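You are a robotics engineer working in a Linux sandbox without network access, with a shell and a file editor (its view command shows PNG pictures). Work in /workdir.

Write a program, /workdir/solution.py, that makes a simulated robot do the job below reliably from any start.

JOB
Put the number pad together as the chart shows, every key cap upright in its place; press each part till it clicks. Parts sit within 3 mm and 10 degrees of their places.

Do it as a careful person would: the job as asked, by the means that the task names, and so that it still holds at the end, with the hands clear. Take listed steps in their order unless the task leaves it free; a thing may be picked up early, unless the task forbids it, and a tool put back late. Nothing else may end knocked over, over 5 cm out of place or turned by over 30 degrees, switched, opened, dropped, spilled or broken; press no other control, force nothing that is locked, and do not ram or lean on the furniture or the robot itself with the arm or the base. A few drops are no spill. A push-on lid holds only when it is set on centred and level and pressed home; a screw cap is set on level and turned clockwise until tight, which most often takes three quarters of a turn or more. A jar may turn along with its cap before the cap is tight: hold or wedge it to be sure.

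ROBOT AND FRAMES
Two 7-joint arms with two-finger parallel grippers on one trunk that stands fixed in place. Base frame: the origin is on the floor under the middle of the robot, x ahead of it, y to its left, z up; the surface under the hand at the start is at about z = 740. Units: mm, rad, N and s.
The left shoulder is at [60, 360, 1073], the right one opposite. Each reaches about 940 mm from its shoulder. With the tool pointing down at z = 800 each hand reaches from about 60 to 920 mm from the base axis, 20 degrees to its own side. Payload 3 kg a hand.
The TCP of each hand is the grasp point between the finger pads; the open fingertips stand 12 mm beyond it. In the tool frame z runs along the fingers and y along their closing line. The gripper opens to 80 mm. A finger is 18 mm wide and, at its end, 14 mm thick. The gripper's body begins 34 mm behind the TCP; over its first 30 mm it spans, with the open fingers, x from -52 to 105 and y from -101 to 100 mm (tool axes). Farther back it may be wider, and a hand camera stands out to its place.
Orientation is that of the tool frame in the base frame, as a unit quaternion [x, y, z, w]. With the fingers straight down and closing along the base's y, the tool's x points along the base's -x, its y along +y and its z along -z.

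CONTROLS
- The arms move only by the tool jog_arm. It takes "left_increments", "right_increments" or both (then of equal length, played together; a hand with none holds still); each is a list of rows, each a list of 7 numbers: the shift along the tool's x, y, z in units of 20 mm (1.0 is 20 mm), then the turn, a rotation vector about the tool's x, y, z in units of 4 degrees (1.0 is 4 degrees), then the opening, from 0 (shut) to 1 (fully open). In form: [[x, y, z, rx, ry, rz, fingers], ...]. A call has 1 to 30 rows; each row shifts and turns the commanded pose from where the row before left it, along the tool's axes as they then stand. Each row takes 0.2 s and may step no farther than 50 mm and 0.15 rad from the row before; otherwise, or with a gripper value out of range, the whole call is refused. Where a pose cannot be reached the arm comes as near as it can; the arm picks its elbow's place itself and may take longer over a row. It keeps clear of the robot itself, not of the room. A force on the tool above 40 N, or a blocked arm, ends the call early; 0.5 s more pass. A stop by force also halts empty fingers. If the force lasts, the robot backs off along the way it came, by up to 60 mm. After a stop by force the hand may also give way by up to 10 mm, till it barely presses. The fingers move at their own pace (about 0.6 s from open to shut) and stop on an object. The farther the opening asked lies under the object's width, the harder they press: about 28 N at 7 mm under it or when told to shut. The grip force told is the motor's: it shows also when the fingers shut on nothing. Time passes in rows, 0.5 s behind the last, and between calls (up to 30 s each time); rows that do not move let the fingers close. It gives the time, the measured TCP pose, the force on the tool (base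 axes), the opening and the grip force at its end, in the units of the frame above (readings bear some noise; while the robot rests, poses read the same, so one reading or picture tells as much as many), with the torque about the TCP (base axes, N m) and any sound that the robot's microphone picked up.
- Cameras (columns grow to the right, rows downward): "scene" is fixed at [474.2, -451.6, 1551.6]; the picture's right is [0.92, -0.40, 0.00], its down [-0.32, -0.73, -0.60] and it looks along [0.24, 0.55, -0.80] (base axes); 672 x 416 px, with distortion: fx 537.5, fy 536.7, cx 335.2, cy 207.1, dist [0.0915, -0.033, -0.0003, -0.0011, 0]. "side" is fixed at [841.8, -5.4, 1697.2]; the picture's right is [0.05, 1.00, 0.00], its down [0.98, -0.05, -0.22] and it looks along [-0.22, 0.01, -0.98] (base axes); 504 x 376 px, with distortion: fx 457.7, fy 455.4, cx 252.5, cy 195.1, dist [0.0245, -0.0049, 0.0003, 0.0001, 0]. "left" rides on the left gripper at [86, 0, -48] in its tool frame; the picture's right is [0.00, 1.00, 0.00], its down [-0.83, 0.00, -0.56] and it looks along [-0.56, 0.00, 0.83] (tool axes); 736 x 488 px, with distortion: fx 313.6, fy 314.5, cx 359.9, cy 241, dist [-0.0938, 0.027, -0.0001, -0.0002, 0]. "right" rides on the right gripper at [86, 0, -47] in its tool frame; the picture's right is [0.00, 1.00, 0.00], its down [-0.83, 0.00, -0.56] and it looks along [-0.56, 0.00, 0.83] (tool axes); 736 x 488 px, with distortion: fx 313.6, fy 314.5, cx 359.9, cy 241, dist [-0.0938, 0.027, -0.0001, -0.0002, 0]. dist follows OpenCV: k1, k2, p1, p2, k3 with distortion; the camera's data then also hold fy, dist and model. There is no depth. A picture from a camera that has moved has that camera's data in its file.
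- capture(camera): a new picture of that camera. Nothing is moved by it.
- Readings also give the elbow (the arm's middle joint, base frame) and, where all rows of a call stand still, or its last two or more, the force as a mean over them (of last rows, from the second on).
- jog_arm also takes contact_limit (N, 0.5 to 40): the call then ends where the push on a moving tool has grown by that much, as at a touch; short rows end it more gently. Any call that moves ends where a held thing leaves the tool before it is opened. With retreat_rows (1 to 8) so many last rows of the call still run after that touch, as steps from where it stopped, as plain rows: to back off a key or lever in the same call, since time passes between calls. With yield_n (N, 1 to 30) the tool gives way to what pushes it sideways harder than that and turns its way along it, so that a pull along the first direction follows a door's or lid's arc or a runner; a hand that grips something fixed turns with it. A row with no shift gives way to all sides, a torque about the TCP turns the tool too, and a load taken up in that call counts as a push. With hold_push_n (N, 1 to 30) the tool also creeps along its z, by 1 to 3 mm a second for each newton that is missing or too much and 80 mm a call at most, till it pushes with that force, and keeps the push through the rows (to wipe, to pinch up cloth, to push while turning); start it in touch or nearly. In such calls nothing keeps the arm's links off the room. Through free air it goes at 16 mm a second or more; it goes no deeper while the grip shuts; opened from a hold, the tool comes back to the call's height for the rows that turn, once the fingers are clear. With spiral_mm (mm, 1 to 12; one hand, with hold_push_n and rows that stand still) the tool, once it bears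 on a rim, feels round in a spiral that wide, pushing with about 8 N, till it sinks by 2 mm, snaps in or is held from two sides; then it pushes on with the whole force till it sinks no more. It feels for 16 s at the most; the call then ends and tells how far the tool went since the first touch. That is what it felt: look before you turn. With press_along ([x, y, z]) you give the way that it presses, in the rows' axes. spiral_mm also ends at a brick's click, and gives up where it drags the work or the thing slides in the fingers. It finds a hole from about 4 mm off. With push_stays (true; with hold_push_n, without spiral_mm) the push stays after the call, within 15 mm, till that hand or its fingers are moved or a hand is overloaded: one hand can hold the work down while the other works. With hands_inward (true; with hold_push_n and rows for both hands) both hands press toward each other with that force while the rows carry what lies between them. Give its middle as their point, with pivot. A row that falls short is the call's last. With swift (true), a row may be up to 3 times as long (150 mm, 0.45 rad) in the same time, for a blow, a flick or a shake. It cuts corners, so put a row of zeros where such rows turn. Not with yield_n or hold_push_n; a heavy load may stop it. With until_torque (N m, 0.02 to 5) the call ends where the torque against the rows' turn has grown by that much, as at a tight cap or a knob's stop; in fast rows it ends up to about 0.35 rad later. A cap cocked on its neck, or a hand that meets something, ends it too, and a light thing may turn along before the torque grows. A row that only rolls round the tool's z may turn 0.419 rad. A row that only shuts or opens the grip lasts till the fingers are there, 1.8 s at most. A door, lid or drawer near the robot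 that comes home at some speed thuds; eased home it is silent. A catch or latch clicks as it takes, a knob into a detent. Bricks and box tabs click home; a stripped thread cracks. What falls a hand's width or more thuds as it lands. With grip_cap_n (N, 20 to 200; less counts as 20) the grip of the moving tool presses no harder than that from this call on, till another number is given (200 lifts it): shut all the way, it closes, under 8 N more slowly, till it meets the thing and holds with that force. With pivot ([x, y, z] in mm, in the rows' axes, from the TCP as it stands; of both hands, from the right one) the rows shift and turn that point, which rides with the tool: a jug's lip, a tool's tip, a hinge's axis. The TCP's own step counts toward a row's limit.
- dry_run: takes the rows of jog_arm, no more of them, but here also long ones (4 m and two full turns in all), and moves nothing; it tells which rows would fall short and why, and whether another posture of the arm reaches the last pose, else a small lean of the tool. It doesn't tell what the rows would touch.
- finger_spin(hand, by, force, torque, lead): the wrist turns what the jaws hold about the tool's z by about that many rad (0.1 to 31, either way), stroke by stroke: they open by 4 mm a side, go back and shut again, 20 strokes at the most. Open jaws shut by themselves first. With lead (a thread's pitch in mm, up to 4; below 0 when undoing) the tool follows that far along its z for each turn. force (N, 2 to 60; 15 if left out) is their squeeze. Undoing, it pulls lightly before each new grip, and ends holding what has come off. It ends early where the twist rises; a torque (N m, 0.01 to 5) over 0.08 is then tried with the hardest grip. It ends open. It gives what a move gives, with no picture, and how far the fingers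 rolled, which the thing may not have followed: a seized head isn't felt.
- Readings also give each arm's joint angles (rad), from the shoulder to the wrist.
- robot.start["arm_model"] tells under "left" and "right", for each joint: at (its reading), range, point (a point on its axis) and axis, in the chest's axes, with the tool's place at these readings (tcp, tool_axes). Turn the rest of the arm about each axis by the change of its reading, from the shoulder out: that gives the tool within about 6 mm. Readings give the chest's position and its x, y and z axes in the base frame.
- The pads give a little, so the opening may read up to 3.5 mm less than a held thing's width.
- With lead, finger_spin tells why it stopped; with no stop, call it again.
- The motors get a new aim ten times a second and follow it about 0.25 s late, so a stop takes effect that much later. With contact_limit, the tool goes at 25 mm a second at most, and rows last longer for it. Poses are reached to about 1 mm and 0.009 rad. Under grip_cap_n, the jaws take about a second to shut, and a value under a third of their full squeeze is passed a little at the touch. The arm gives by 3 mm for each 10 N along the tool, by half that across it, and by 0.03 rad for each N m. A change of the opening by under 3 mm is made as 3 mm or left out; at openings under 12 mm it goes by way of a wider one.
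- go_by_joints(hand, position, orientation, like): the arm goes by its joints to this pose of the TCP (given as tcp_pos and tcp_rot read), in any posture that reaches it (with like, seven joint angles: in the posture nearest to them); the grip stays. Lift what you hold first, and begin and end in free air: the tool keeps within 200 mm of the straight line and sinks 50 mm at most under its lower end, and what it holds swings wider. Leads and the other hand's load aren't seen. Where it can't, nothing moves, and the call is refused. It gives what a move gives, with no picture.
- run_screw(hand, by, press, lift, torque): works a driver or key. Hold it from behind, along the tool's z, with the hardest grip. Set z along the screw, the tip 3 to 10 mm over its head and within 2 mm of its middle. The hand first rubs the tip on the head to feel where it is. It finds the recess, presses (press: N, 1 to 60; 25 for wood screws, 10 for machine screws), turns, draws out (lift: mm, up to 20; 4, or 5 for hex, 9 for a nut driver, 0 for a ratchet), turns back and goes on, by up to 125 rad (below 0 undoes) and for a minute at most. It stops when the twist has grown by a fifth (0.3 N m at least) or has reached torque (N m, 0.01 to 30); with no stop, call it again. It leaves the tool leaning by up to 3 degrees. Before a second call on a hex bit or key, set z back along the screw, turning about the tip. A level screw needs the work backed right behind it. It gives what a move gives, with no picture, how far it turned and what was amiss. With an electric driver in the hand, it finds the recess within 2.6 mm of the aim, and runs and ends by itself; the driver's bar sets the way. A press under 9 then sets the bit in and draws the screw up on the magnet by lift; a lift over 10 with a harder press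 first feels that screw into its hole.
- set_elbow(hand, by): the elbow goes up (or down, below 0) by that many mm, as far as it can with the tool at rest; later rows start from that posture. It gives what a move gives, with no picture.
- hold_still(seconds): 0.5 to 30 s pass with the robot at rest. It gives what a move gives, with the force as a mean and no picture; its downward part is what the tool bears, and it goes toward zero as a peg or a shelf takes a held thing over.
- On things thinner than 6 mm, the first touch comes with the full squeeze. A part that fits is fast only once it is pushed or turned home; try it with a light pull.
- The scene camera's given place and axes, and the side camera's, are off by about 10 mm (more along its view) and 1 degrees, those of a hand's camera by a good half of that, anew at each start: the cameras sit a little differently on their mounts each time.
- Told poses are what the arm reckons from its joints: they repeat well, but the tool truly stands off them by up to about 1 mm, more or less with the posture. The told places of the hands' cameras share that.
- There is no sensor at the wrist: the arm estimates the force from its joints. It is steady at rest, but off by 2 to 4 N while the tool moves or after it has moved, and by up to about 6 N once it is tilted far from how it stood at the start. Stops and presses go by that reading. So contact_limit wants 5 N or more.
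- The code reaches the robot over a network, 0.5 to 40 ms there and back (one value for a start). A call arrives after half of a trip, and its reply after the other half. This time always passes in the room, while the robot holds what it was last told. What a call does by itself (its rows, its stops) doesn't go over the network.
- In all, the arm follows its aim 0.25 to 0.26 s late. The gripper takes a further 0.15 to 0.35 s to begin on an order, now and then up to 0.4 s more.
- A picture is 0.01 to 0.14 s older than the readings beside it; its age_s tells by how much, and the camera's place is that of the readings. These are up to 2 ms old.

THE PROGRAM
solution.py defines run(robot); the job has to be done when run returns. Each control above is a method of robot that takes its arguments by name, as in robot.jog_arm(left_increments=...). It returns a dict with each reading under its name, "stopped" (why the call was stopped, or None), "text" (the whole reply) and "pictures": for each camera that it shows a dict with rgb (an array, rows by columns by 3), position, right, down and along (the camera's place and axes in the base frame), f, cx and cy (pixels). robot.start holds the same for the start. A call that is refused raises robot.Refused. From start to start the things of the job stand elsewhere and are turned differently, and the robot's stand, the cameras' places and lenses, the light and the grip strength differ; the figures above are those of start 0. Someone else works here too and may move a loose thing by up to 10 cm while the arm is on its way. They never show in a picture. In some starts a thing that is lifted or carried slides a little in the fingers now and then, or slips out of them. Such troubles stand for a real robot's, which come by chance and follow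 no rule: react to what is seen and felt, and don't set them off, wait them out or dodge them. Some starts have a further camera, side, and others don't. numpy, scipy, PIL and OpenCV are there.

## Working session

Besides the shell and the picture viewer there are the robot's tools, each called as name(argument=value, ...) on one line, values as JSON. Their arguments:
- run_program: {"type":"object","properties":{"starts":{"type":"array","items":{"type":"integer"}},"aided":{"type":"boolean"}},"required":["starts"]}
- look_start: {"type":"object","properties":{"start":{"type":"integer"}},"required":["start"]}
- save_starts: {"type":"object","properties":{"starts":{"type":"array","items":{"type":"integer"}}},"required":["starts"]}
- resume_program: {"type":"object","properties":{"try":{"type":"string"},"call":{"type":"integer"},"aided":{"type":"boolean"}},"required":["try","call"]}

Start 0 reads:
time_s: 0.0
left_tcp_pos: [555.6, 232.6, 1081.3]
left_tcp_rot: [0.001, 1.0, 0.0, 0.0]
left_force: [0.0, 0.0, 0.0]
left_wrist_torque: [0.0, 0.0, 0.0]
left_finger_gap: 80.0
left_finger_force: 0.1
left_joint angles: [0.134, -0.113, 0.115, 2.175, 0.014, 1.08, 0.239]
left_elbow: [104.0, 345.0, 1396.0]
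right_tcp_pos: [519.5, -264.4, 1011.1]
right_tcp_rot: [0.001, 1.0, 0.0, -0.001]
right_force: [0.0, 0.0, 0.0]
right_wrist_torque: [0.0, 0.0, 0.0]
right_finger_gap: 80.0
right_finger_force: 0.1
right_joint angles: [0.105, -0.157, 0.099, 2.414, 0.021, 0.885, 0.192]
right_elbow: [91.0, -349.0, 1398.0]
chest position: [0.1, -0.0, 1073.0]
chest axes: [[1.0, 0.0, 0.0], [0.0, 1.0, 0.0], [0.0, 0.0, 1.0]]
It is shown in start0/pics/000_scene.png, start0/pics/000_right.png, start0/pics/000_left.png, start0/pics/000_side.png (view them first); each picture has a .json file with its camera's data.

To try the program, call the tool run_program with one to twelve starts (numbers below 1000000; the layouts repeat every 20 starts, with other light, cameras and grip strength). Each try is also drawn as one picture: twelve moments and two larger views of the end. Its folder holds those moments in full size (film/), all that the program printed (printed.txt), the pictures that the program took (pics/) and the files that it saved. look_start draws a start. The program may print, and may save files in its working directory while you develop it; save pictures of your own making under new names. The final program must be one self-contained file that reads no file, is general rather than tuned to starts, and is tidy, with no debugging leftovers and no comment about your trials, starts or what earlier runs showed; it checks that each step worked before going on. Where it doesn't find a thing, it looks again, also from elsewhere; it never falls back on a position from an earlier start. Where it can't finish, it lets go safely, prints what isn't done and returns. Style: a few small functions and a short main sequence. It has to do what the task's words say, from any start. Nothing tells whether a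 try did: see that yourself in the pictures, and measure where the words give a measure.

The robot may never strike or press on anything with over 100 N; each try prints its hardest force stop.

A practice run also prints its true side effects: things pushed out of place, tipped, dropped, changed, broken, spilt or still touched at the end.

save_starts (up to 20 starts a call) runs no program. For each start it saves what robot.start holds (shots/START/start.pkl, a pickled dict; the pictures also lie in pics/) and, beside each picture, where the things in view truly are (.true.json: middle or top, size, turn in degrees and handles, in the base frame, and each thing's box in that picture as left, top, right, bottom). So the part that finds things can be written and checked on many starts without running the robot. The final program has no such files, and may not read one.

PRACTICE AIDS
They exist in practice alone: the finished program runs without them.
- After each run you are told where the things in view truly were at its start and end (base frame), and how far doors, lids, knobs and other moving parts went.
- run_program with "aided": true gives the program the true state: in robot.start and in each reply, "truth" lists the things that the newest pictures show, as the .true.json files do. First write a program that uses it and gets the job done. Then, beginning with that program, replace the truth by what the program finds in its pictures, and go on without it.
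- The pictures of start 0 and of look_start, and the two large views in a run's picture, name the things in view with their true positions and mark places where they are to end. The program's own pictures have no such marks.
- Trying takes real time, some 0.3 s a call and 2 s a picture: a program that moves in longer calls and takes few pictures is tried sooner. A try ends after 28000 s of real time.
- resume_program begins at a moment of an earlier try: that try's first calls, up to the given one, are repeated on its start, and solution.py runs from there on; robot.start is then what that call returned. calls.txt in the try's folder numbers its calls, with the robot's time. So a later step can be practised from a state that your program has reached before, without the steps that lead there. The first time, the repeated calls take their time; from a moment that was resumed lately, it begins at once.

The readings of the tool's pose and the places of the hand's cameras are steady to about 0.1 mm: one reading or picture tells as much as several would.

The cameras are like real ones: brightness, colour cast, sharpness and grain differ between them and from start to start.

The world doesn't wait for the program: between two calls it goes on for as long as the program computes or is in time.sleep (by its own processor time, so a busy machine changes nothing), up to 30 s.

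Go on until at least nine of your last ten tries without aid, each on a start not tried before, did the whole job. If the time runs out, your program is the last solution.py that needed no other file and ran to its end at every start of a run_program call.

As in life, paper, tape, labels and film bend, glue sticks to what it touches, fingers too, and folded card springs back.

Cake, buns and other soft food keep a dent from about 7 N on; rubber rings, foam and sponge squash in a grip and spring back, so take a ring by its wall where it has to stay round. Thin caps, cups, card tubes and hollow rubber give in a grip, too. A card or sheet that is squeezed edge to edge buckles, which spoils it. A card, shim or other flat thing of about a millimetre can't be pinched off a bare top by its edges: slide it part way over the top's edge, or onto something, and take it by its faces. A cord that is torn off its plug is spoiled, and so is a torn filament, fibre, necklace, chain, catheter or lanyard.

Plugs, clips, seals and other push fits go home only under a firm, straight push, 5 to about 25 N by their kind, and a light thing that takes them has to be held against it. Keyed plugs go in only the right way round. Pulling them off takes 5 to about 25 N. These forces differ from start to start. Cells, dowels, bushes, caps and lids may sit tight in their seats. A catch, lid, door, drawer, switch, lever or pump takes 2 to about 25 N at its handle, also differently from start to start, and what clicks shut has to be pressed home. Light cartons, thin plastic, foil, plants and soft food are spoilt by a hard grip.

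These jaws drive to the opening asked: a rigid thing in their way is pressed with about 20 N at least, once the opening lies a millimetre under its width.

```bash
cd /workdir; ls -laR . | head -50; cat start0/pics/*.json; nproc; free -g; python3 -c "import cv2, numpy, scipy, PIL; print(cv2.__version__, numpy.__version__, scipy.__version__, PIL.__version__)"; python3 --version
```

```text
.:
total 16
drwxr-xr-x  4 agent agent 4096 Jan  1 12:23 .
drwxr-xr-x 22 root  root  4096 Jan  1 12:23 ..
drwxr-xr-x  2 agent agent 4096 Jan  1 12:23 pics
drwxr-xr-x  3 agent agent 4096 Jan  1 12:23 start0

./pics:
total 8
drwxr-xr-x 2 agent agent 4096 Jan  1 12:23 .
drwxr-xr-x 4 agent agent 4096 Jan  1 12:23 ..

./start0:
total 12
drwxr-xr-x 3 agent agent 4096 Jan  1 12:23 .
drwxr-xr-x 4 agent agent 4096 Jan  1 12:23 ..
drwxr-xr-x 2 agent agent 4096 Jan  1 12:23 pics

./start0/pics:
total 1480
drwxr-xr-x 2 agent agent   4096 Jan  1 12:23 .
drwxr-xr-x 3 agent agent   4096 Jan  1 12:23 ..
-rw-r--r-- 1 agent agent    273 Jan  1  1970 000_left.json
-rw-r--r-- 1 agent agent 400578 Jan  1  1970 000_left.png
-rw-r--r-- 1 agent agent    272 Jan  1  1970 000_right.json
-rw-r--r-- 1 agent agent 442114 Jan  1  1970 000_right.png
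-rw-r--r-- 1 agent agent    275 Jan  1  1970 000_scene.json
-rw-r--r-- 1 agent agent 359221 Jan  1  1970 000_scene.png
-rw-r--r-- 1 agent agent    272 Jan  1  1970 000_side.json
-rw-r--r-- 1 agent agent 285878 Jan  1  1970 000_side.png
{"position": [470.0, 232.2, 1128.6], "right": [0.0033, 1.0, 0.0001], "down": [0.8275, -0.0028, 0.5615], "along": [0.5615, -0.0018, -0.8275], "f": 313.6, "cx": 359.9, "cy": 241.0, "fy": 314.5, "dist": [-0.0938, 0.027, -0.0001, -0.0002, 0], "model": "radial", "age_s": 0.026}{"position": [433.6, -264.9, 1058.1], "right": [0.0021, 1.0, -0.0001], "down": [0.828, -0.0017, 0.5607], "along": [0.5607, -0.0012, -0.828], "f": 313.6, "cx": 359.9, "cy": 241.0, "fy": 314.5, "dist": [-0.0938, 0.027, -0.0001, -0.0002, 0], "model": "radial", "age_s": 0.05}{"position": [474.2, -451.6, 1551.6], "right": [0.9159, -0.4014, 0.0], "down": [-0.3212, -0.733, -0.5997], "along": [0.2407, 0.5492, -0.8003], "f": 537.5, "cx": 335.2, "cy": 207.1, "fy": 536.7, "dist": [0.0915, -0.033, -0.0003, -0.0011, 0], "model": "radial", "age_s": 0.041}{"position": [841.8, -5.4, 1697.2], "right": [0.0478, 0.9989, 0.0], "down": [0.9754, -0.0466, -0.2154], "along": [-0.2152, 0.0103, -0.9765], "f": 457.7, "cx": 252.5, "cy": 195.1, "fy": 455.4, "dist": [0.0245, -0.0049, 0.0003, 0.0001, 0], "model": "radial", "age_s": 0.036}2
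               total        used        free      shared  buff/cache   available
Mem:               3           0           3           0           0           3
Swap:              0           0           0
4.12.0 2.3.5 1.16.1 12.3.0
Python 3.13.15
```

View /workdir/start0/pics/000_scene.png

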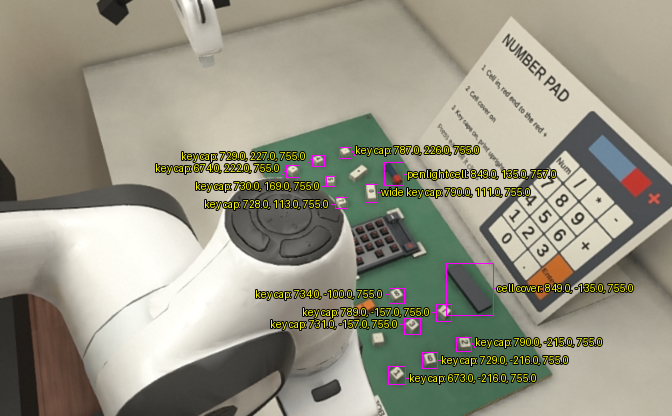

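View /workdir/start0/pics/000_right.png

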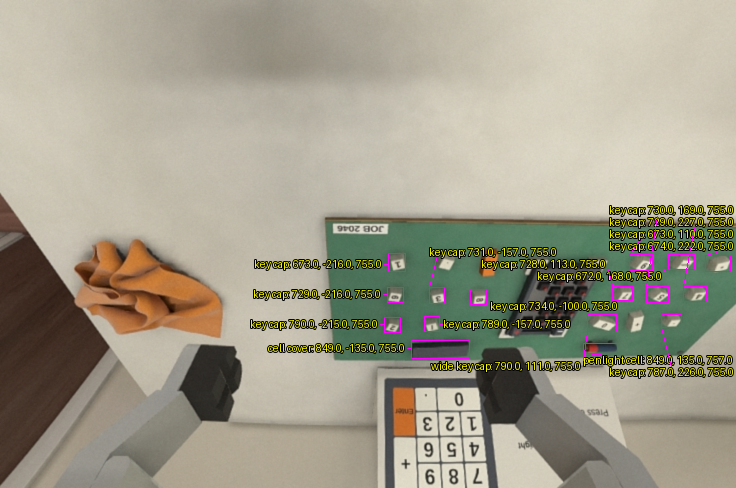

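View /workdir/start0/pics/000_left.png

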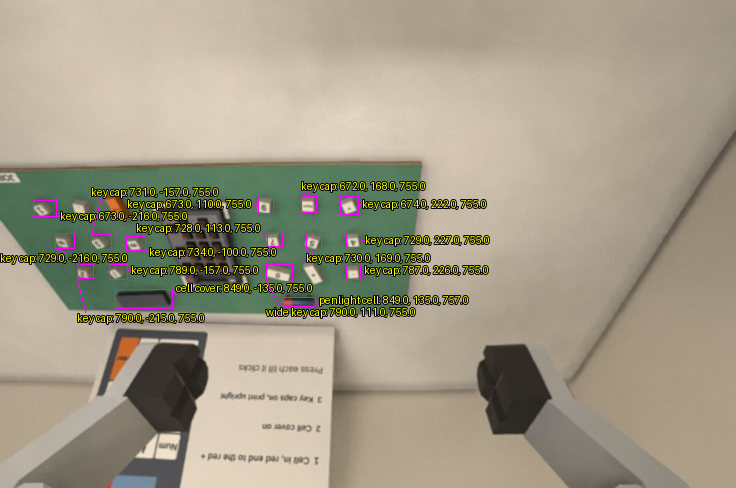

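View /workdir/start0/pics/000_side.png

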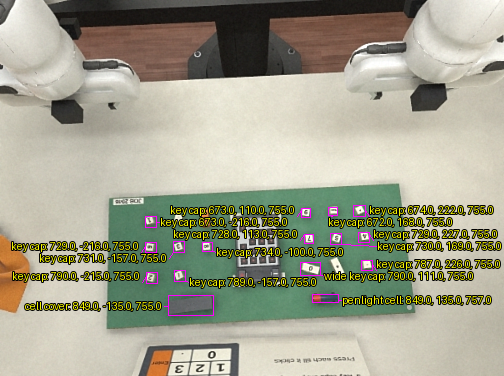

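save_starts(starts=[0,1,2,3,4,5,6,7,8,9,10,11,12,13,14,15,16,17,18,19])

```text
shots/0: start.pkl, pics/000_scene.true.json, pics/000_right.true.json, pics/000_left.true.json, pics/000_side.true.json
shots/1: start.pkl, pics/000_scene.true.json, pics/000_right.true.json, pics/000_left.true.json, pics/000_side.true.json
shots/2: start.pkl, pics/000_scene.true.json, pics/000_right.true.json, pics/000_left.true.json, pics/000_side.true.json
shots/3: start.pkl, pics/000_scene.true.json, pics/000_right.true.json, pics/000_left.true.json, pics/000_side.true.json
shots/4: start.pkl, pics/000_scene.true.json, pics/000_right.true.json, pics/000_left.true.json, pics/000_side.true.json
shots/5: start.pkl, pics/000_scene.true.json, pics/000_right.true.json, pics/000_left.true.json, pics/000_side.true.json
shots/6: start.pkl, pics/000_scene.true.json, pics/000_right.true.json, pics/000_left.true.json, pics/000_side.true.json
shots/7: start.pkl, pics/000_scene.true.json, pics/000_right.true.json, pics/000_left.true.json, pics/000_side.true.json
shots/8: start.pkl, pics/000_scene.true.json, pics/000_right.true.json, pics/000_left.true.json, pics/000_side.true.json
shots/9: start.pkl, pics/000_scene.true.json, pics/000_right.true.json, pics/000_left.true.json, pics/000_side.true.json
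shots/10: start.pkl, pics/000_scene.true.json, pics/000_right.true.json, pics/000_left.true.json, pics/000_side.true.json
shots/11: start.pkl, pics/000_scene.true.json, pics/000_right.true.json, pics/000_left.true.json, pics/000_side.true.json
shots/12: start.pkl, pics/000_scene.true.json, pics/000_right.true.json, pics/000_left.true.json, pics/000_side.true.json
shots/13: start.pkl, pics/000_scene.true.json, pics/000_right.true.json, pics/000_left.true.json, pics/000_side.true.json
shots/14: start.pkl, pics/000_scene.true.json, pics/000_right.true.json, pics/000_left.true.json, pics/000_side.true.json
shots/15: start.pkl, pics/000_scene.true.json, pics/000_right.true.json, pics/000_left.true.json, pics/000_side.true.json
shots/16: start.pkl, pics/000_scene.true.json, pics/000_right.true.json, pics/000_left.true.json, pics/000_side.true.json
shots/17: start.pkl, pics/000_scene.true.json, pics/000_right.true.json, pics/000_left.true.json, pics/000_side.true.json
shots/18: start.pkl, pics/000_scene.true.json, pics/000_right.true.json, pics/000_left.true.json, pics/000_side.true.json
shots/19: start.pkl, pics/000_scene.true.json, pics/000_right.true.json, pics/000_left.true.json, pics/000_side.true.json
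```

```bash
cd /workdir; ls -R shots/0 shots/1; cat shots/0/pics/000_side.true.json; echo; python3 -c "
import pickle
d=pickle.load(open('shots/0/start.pkl','rb'))
for k,v in d.items():
    if k=='pictures':
        for c,p in v.items(): print(c,{a:(b.shape if a=='rgb' else b) for a,b in p.items()})
    else: print(k,':',v)
"
```

```text
shots/0:
pics
start.pkl

shots/0/pics:
000_left.json
000_left.png
000_left.true.json
000_right.json
000_right.png
000_right.true.json
000_scene.json
000_scene.png
000_scene.true.json
000_side.json
000_side.png
000_side.true.json

shots/1:
pics
start.pkl

shots/1/pics:
000_left.json
000_left.png
000_left.true.json
000_right.json
000_right.png
000_right.true.json
000_scene.json
000_scene.png
000_scene.true.json
000_side.json
000_side.png
000_side.true.json
{"time_s": 0.0, "things": [{"name": "penlight cell", "centre": [849.0, 135.0, 757.0], "size": [50.0, 14.0, 14.0], "yaw": -90.0, "tilt": 0, "foot_top_z": [750.0, 764.0], "box": [312, 294, 338, 302]}, {"name": "cell cover", "centre": [849.0, -135.0, 755.0], "size": [88.0, 27.0, 11.0], "yaw": -86.0, "tilt": 0, "foot_top_z": [750.0, 761.0], "box": [168, 295, 213, 315]}, {"name": "key cap", "centre": [672.0, 168.0, 755.0], "size": [18.0, 18.0, 10.0], "yaw": -92.0, "tilt": 0, "foot_top_z": [750.0, 760.0], "box": [328, 207, 337, 215]}, {"name": "key cap", "centre": [789.0, -157.0, 755.0], "size": [18.0, 18.0, 10.0], "yaw": -68.0, "tilt": 0, "foot_top_z": [750.0, 760.0], "box": [174, 270, 185, 281]}, {"name": "key cap", "centre": [674.0, 222.0, 755.0], "size": [18.0, 18.0, 10.0], "yaw": -68.0, "tilt": 0, "foot_top_z": [750.0, 760.0], "box": [353, 205, 365, 216]}, {"name": "key cap", "centre": [787.0, 226.0, 755.0], "size": [18.0, 18.0, 10.0], "yaw": -85.0, "tilt": 0, "foot_top_z": [750.0, 760.0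], "box": [361, 260, 372, 270]}, {"name": "key cap", "centre": [728.0, 113.0, 755.0], "size": [18.0, 18.0, 10.0], "yaw": -89.0, "tilt": 0, "foot_top_z": [750.0, 760.0], "box": [304, 234, 313, 243]}, {"name": "key cap", "centre": [734.0, -100.0, 755.0], "size": [18.0, 18.0, 10.0], "yaw": 6.0, "tilt": 0, "foot_top_z": [750.0, 760.0], "box": [202, 242, 212, 251]}, {"name": "key cap", "centre": [673.0, 110.0, 755.0], "size": [18.0, 18.0, 10.0], "yaw": -101.0, "tilt": 0, "foot_top_z": [750.0, 760.0], "box": [301, 208, 310, 217]}, {"name": "key cap", "centre": [729.0, 227.0, 755.0], "size": [18.0, 18.0, 10.0], "yaw": -82.0, "tilt": 0, "foot_top_z": [750.0, 760.0], "box": [358, 232, 369, 242]}, {"name": "key cap", "centre": [730.0, 169.0, 755.0], "size": [18.0, 18.0, 10.0], "yaw": -112.0, "tilt": 0, "foot_top_z": [750.0, 760.0], "box": [330, 233, 341, 244]}, {"name": "key cap", "centre": [729.0, -216.0, 755.0], "size": [18.0, 18.0, 10.0], "yaw": -10.0, "tilt": 0, "foot_top_z": [750.0, 760.0], "box": [145, 242, 156, 252]}, {"name": "key cap", "centre": [673.0, -216.0, 755.0], "size": [18.0, 18.0, 10.0], "yaw": -75.0, "tilt": 0, "foot_top_z": [750.0, 760.0], "box": [145, 216, 156, 227]}, {"name": "key cap", "centre": [790.0, -215.0, 755.0], "size": [18.0, 18.0, 10.0], "yaw": -108.0, "tilt": 0, "foot_top_z": [750.0, 760.0], "box": [146, 272, 157, 283]}, {"name": "key cap", "centre": [731.0, -157.0, 755.0], "size": [18.0, 18.0, 10.0], "yaw": -74.0, "tilt": 0, "foot_top_z": [750.0, 760.0], "box": [173, 241, 184, 252]}, {"name": "wide key cap", "centre": [790.0, 111.0, 755.0], "size": [37.0, 18.0, 10.0], "yaw": -109.0, "tilt": 0, "foot_top_z": [750.0, 760.0], "box": [300, 262, 320, 275]}]}
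stopped : None
text : time_s: 0.0
left_tcp_pos: [555.6, 232.6, 1081.3]
left_tcp_rot: [0.001, 1.0, 0.0, 0.0]
left_force: [0.0, 0.0, 0.0]
left_wrist_torque: [0.0, 0.0, 0.0]
left_finger_gap: 80.0
left_finger_force: 0.1
left_joint angles: [0.134, -0.113, 0.115, 2.175, 0.014, 1.08, 0.239]
left_elbow: [104.0, 345.0, 1396.0]
right_tcp_pos: [519.5, -264.4, 1011.1]
right_tcp_rot: [0.001, 1.0, 0.0, -0.001]
right_force: [0.0, 0.0, 0.0]
right_wrist_torque: [0.0, 0.0, 0.0]
right_finger_gap: 80.0
right_finger_force: 0.1
right_joint angles: [0.105, -0.157, 0.099, 2.414, 0.021, 0.885, 0.192]
right_elbow: [91.0, -349.0, 1398.0]
chest position: [0.1, -0.0, 1073.0]
chest axes: [[1.0, 0.0, 0.0], [0.0, 1.0, 0.0], [0.0, 0.0, 1.0]]
time_s : 0.0
left_tcp_pos : [555.6, 232.6, 1081.3]
left_tcp_rot : [0.001, 1.0, 0.0, 0.0]
left_force : [0.0, 0.0, 0.0]
left_wrist_torque : [0.0, 0.0, 0.0]
left_finger_gap : 80.0
left_finger_force : 0.1
left_joint angles : [0.134, -0.113, 0.115, 2.175, 0.014, 1.08, 0.239]
left_elbow : [104.0, 345.0, 1396.0]
right_tcp_pos : [519.5, -264.4, 1011.1]
right_tcp_rot : [0.001, 1.0, 0.0, -0.001]
right_force : [0.0, 0.0, 0.0]
right_wrist_torque : [0.0, 0.0, 0.0]
right_finger_gap : 80.0
right_finger_force : 0.1
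right_joint angles : [0.105, -0.157, 0.099, 2.414, 0.021, 0.885, 0.192]
right_elbow : [91.0, -349.0, 1398.0]
chest position : [0.1, -0.0, 1073.0]
chest axes : [[1.0, 0.0, 0.0], [0.0, 1.0, 0.0], [0.0, 0.0, 1.0]]
scene {'position': array([ 474.2, -451.6, 1551.6]), 'right': array([ 0.9159, -0.4014,  0.    ]), 'down': array([-0.3212, -0.733 , -0.5997]), 'along': array([ 0.2407,  0.5492, -0.8003]), 'f': 537.5, 'cx': 335.2, 'cy': 207.1, 'fy': 536.7, 'dist': array([ 0.0915, -0.033 , -0.0003, -0.0011,  0.    ]), 'model': 'radial', 'age_s': 0.041, 'rgb': (416, 672, 3)}
right {'position': array([ 433.6, -264.9, 1058.1]), 'right': array([ 2.1e-03,  1.0e+00, -1.0e-04]), 'down': array([ 0.828 , -0.0017,  0.5607]), 'along': array([ 0.5607, -0.0012, -0.828 ]), 'f': 313.6, 'cx': 359.9, 'cy': 241.0, 'fy': 314.5, 'dist': array([-0.0938,  0.027 , -0.0001, -0.0002,  0.    ]), 'model': 'radial', 'age_s': 0.05, 'rgb': (488, 736, 3)}
left {'position': array([ 470. ,  232.2, 1128.6]), 'right': array([3.3e-03, 1.0e+00, 1.0e-04]), 'down': array([ 0.8275, -0.0028,  0.5615]), 'along': array([ 0.5615, -0.0018, -0.8275]), 'f': 313.6, 'cx': 359.9, 'cy': 241.0, 'fy': 314.5, 'dist': array([-0.0938,  0.027 , -0.0001, -0.0002,  0.    ]), 'model': 'radial', 'age_s': 0.026, 'rgb': (488, 736, 3)}
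side {'position': array([ 841.8,   -5.4, 1697.2]), 'right': array([0.0478, 0.9989, 0.    ]), 'down': array([ 0.9754, -0.0466, -0.2154]), 'along': array([-0.2152,  0.0103, -0.9765]), 'f': 457.7, 'cx': 252.5, 'cy': 195.1, 'fy': 455.4, 'dist': array([ 0.0245, -0.0049,  0.0003,  0.0001,  0.    ]), 'model': 'radial', 'age_s': 0.036, 'rgb': (376, 504, 3)}
arm_model : {'left': {'at': [0.13352, -0.11414, 0.11467, 2.17416, 0.01466, 1.08123, 0.23841], 'range': [[-2.86234, 2.86234], [-1.72788, 1.72788], [-2.86234, 2.86234], [0.10472, 3.03687], [-2.86234, 2.86234], [-0.57596, 3.12414], [-3.64774, 2.07694]], 'point': [[60.0, 360.0, 0.0], [60.0, 360.0, 0.0], [24.3, 364.8, 313.9], [103.8, 344.6, 323.3], [470.3, 253.5, 215.4], [470.3, 253.5, 215.4], [555.7, 232.5, 108.3]], 'axis': [[0.0, 0.0, -1.0], [0.1331, 0.9911, 0.0], [0.1128, -0.0152, -0.9935], [0.2449, 0.9695, 0.013], [-0.857, 0.2101, 0.4706], [0.2382, 0.9712, 0.0001], [0.0003, -0.0002, 1.0]], 'slides': [False, False, False, False, False, False, False], 'tcp': [555.7, 232.6, 8.3], 'tool_axes': [[-1.0, 0.0021, 0.0003], [0.0021, 1.0, 0.0002], [-0.0003, 0.0002, -1.0]]}, 'right': {'at': [0.10472, -0.15638, 0.09948, 2.41327, 0.02042, 0.88523, 0.19111], 'range': [[-2.86234, 2.86234], [-1.72788, 1.72788], [-2.86234, 2.86234], [0.10472, 3.03687], [-2.86234, 2.86234], [-0.57596, 3.12414], [-3.64774, 2.07694]], 'point': [[60.0, -360.0, 0.0], [60.0, -360.0, 0.0], [11.1, -365.1, 312.1], [90.9, -348.5, 324.9], [433.5, -280.8, 145.2], [433.5, -280.8, 145.2], [519.8, -264.2, 38.1]], 'axis': [[0.0, 0.0, 1.0], [-0.1045, 0.9945, 0.0], [-0.1548, -0.0163, 0.9878], [-0.2017, 0.9793, -0.0155], [0.7593, 0.1463, -0.634], [-0.189, 0.982, 0.0003], [-0.0013, 0.0, -1.0]], 'slides': [False, False, False, False, False, False, False], 'tcp': [519.6, -264.2, -61.9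], 'tool_axes': [[-1.0, 0.0009, 0.0013], [0.0009, 1.0, 0.0], [-0.0013, 0.0, -1.0]]}}
```

```bash
cd /workdir; mkdir -p v; cat > tools_m.py <<'E'
import pickle, numpy as np, cv2, json
def load(s): return pickle.load(open(f'/workdir/shots/{s}/start.pkl','rb'))
def grid(ims, cols, scale=1):
    h=max(i.shape[0] for i in ims); w=max(i.shape[1] for i in ims)
    rows=(len(ims)+cols-1)//cols
    G=np.zeros((rows*h,cols*w,3),np.uint8)
    for k,i in enumerate(ims):
        G[k//cols*h:k//cols*h+i.shape[0],k%cols*w:k%cols*w+i.shape[1]]=i if i.ndim==3 else i[...,None]
    return cv2.resize(G,None,fx=scale,fy=scale,interpolation=cv2.INTER_CUBIC if scale>1 else cv2.INTER_AREA)
def save(n,im): cv2.imwrite('/workdir/v/'+n+'.png',im[...,::-1] if im.ndim==3 else im)
E
python3 -c "
from tools_m import *
for cam in ['scene','left','right','side']:
  for h in range(2):
    ims=[load(s)['pictures'][cam]['rgb'] for s in range(h*10,h*10+10) if cam in load(s)['pictures']]
    save(f'{cam}{h}',grid(ims,3,0.9))
d=load(0)
save('s0',grid([d['pictures']['scene']['rgb']],1,2.5))
for s in range(20):
    d=load(s); print(s,list(d['pictures']),d['left_tcp_pos'],d['right_tcp_pos'],d['chest position'],[ (c,p['rgb'].shape,p['f']) for c,p in d['pictures'].items()])
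"
```

```text
0 ['scene', 'right', 'left', 'side'] [555.6, 232.6, 1081.3] [519.5, -264.4, 1011.1] [0.1, -0.0, 1073.0] [('scene', (416, 672, 3), 537.5), ('right', (488, 736, 3), 313.6), ('left', (488, 736, 3), 313.6), ('side', (376, 504, 3), 457.7)]
1 ['scene', 'right', 'left', 'side'] [547.7, 309.4, 1080.1] [623.9, -187.5, 1063.0] [0.0, -0.0, 1072.8] [('scene', (416, 672, 3), 490.9), ('right', (488, 736, 3), 313.6), ('left', (488, 736, 3), 313.6), ('side', (376, 504, 3), 501.4)]
2 ['scene', 'right', 'left', 'side'] [510.8, 245.3, 1013.9] [518.2, -176.6, 1047.5] [0.0, -0.2, 1073.0] [('scene', (416, 672, 3), 509.1), ('right', (488, 736, 3), 313.6), ('left', (488, 736, 3), 313.6), ('side', (376, 504, 3), 500.1)]
3 ['scene', 'right', 'left', 'side'] [598.9, 251.6, 992.7] [604.8, -185.2, 1059.6] [0.2, -0.1, 1073.0] [('scene', (416, 672, 3), 479.5), ('right', (488, 736, 3), 313.6), ('left', (488, 736, 3), 313.6), ('side', (376, 504, 3), 512.1)]
4 ['scene', 'right', 'left', 'side'] [594.4, 267.3, 1038.6] [573.1, -227.2, 1091.0] [0.0, 0.1, 1073.0] [('scene', (416, 672, 3), 527.7), ('right', (488, 736, 3), 313.6), ('left', (488, 736, 3), 313.6), ('side', (376, 504, 3), 462.8)]
5 ['scene', 'right', 'left', 'side'] [565.9, 234.6, 1073.9] [561.2, -235.3, 1048.1] [0.1, -0.1, 1073.1] [('scene', (416, 672, 3), 446.1), ('right', (488, 736, 3), 313.6), ('left', (488, 736, 3), 313.6), ('side', (376, 504, 3), 475.6)]
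6 ['scene', 'right', 'left', 'side'] [546.7, 196.4, 1067.1] [487.6, -188.6, 1043.7] [-0.1, -0.1, 1073.0] [('scene', (416, 672, 3), 517.6), ('right', (488, 736, 3), 313.6), ('left', (488, 736, 3), 313.6), ('side', (376, 504, 3), 509.5)]
7 ['scene', 'right', 'left', 'side'] [548.7, 291.7, 1089.9] [512.4, -164.9, 1001.3] [-0.0, 0.1, 1072.8] [('scene', (416, 672, 3), 494.7), ('right', (488, 736, 3), 313.6), ('left', (488, 736, 3), 313.6), ('side', (376, 504, 3), 498.7)]
8 ['scene', 'right', 'left', 'side'] [616.7, 303.8, 1088.4] [616.0, -248.4, 1014.8] [-0.0, -0.1, 1073.0] [('scene', (416, 672, 3), 550.4), ('right', (488, 736, 3), 313.6), ('left', (488, 736, 3), 313.6), ('side', (376, 504, 3), 440.9)]
9 ['scene', 'right', 'left', 'side'] [542.3, 203.7, 1038.9] [566.0, -225.3, 1019.5] [-0.2, -0.0, 1073.1] [('scene', (416, 672, 3), 479.3), ('right', (488, 736, 3), 313.6), ('left', (488, 736, 3), 313.6), ('side', (376, 504, 3), 491.9)]
10 ['scene', 'right', 'left', 'side'] [539.0, 216.4, 1010.1] [592.0, -194.3, 1008.6] [-0.1, -0.1, 1073.0] [('scene', (416, 672, 3), 513.5), ('right', (488, 736, 3), 313.6), ('left', (488, 736, 3), 313.6), ('side', (376, 504, 3), 477.2)]
11 ['scene', 'right', 'left', 'side'] [629.0, 261.4, 1051.4] [614.2, -243.7, 1034.5] [-0.0, 0.1, 1073.0] [('scene', (416, 672, 3), 550.4), ('right', (488, 736, 3), 313.6), ('left', (488, 736, 3), 313.6), ('side', (376, 504, 3), 399.1)]
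12 ['scene', 'right', 'left', 'side'] [461.8, 245.2, 1092.7] [477.0, -232.0, 1095.3] [0.1, 0.1, 1073.0] [('scene', (416, 672, 3), 541.5), ('right', (488, 736, 3), 313.6), ('left', (488, 736, 3), 313.6), ('side', (376, 504, 3), 475.1)]
13 ['scene', 'right', 'left', 'side'] [575.6, 274.4, 1021.6] [554.4, -172.0, 1071.9] [-0.0, -0.1, 1073.0] [('scene', (416, 672, 3), 537.1), ('right', (488, 736, 3), 313.6), ('left', (488, 736, 3), 313.6), ('side', (376, 504, 3), 476.5)]
14 ['scene', 'right', 'left', 'side'] [578.8, 195.8, 1039.2] [497.3, -167.4, 1075.8] [-0.0, -0.0, 1073.1] [('scene', (416, 672, 3), 550.4), ('right', (488, 736, 3), 313.6), ('left', (488, 736, 3), 313.6), ('side', (376, 504, 3), 487.8)]
15 ['scene', 'right', 'left', 'side'] [548.1, 217.1, 1057.6] [529.5, -253.2, 1030.6] [0.0, 0.0, 1073.1] [('scene', (416, 672, 3), 518.8), ('right', (488, 736, 3), 313.6), ('left', (488, 736, 3), 313.6), ('side', (376, 504, 3), 453.5)]
16 ['scene', 'right', 'left', 'side'] [534.4, 294.9, 1040.9] [604.0, -256.9, 1083.4] [0.1, 0.1, 1073.0] [('scene', (416, 672, 3), 448.9), ('right', (488, 736, 3), 313.6), ('left', (488, 736, 3), 313.6), ('side', (376, 504, 3), 469.4)]
17 ['scene', 'right', 'left', 'side'] [614.7, 308.6, 992.5] [555.2, -229.2, 1079.6] [-0.1, 0.2, 1073.0] [('scene', (416, 672, 3), 460.8), ('right', (488, 736, 3), 313.6), ('left', (488, 736, 3), 313.6), ('side', (376, 504, 3), 503.4)]
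18 ['scene', 'right', 'left', 'side'] [630.4, 252.9, 996.8] [531.7, -265.3, 1025.4] [0.2, -0.0, 1072.9] [('scene', (416, 672, 3), 512.2), ('right', (488, 736, 3), 313.6), ('left', (488, 736, 3), 313.6), ('side', (376, 504, 3), 439.7)]
19 ['scene', 'right', 'left', 'side'] [485.6, 258.5, 1066.4] [520.6, -176.5, 1001.5] [0.0, -0.1, 1073.0] [('scene', (416, 672, 3), 507.3), ('right', (488, 736, 3), 313.6), ('left', (488, 736, 3), 313.6), ('side', (376, 504, 3), 432.8)]
```

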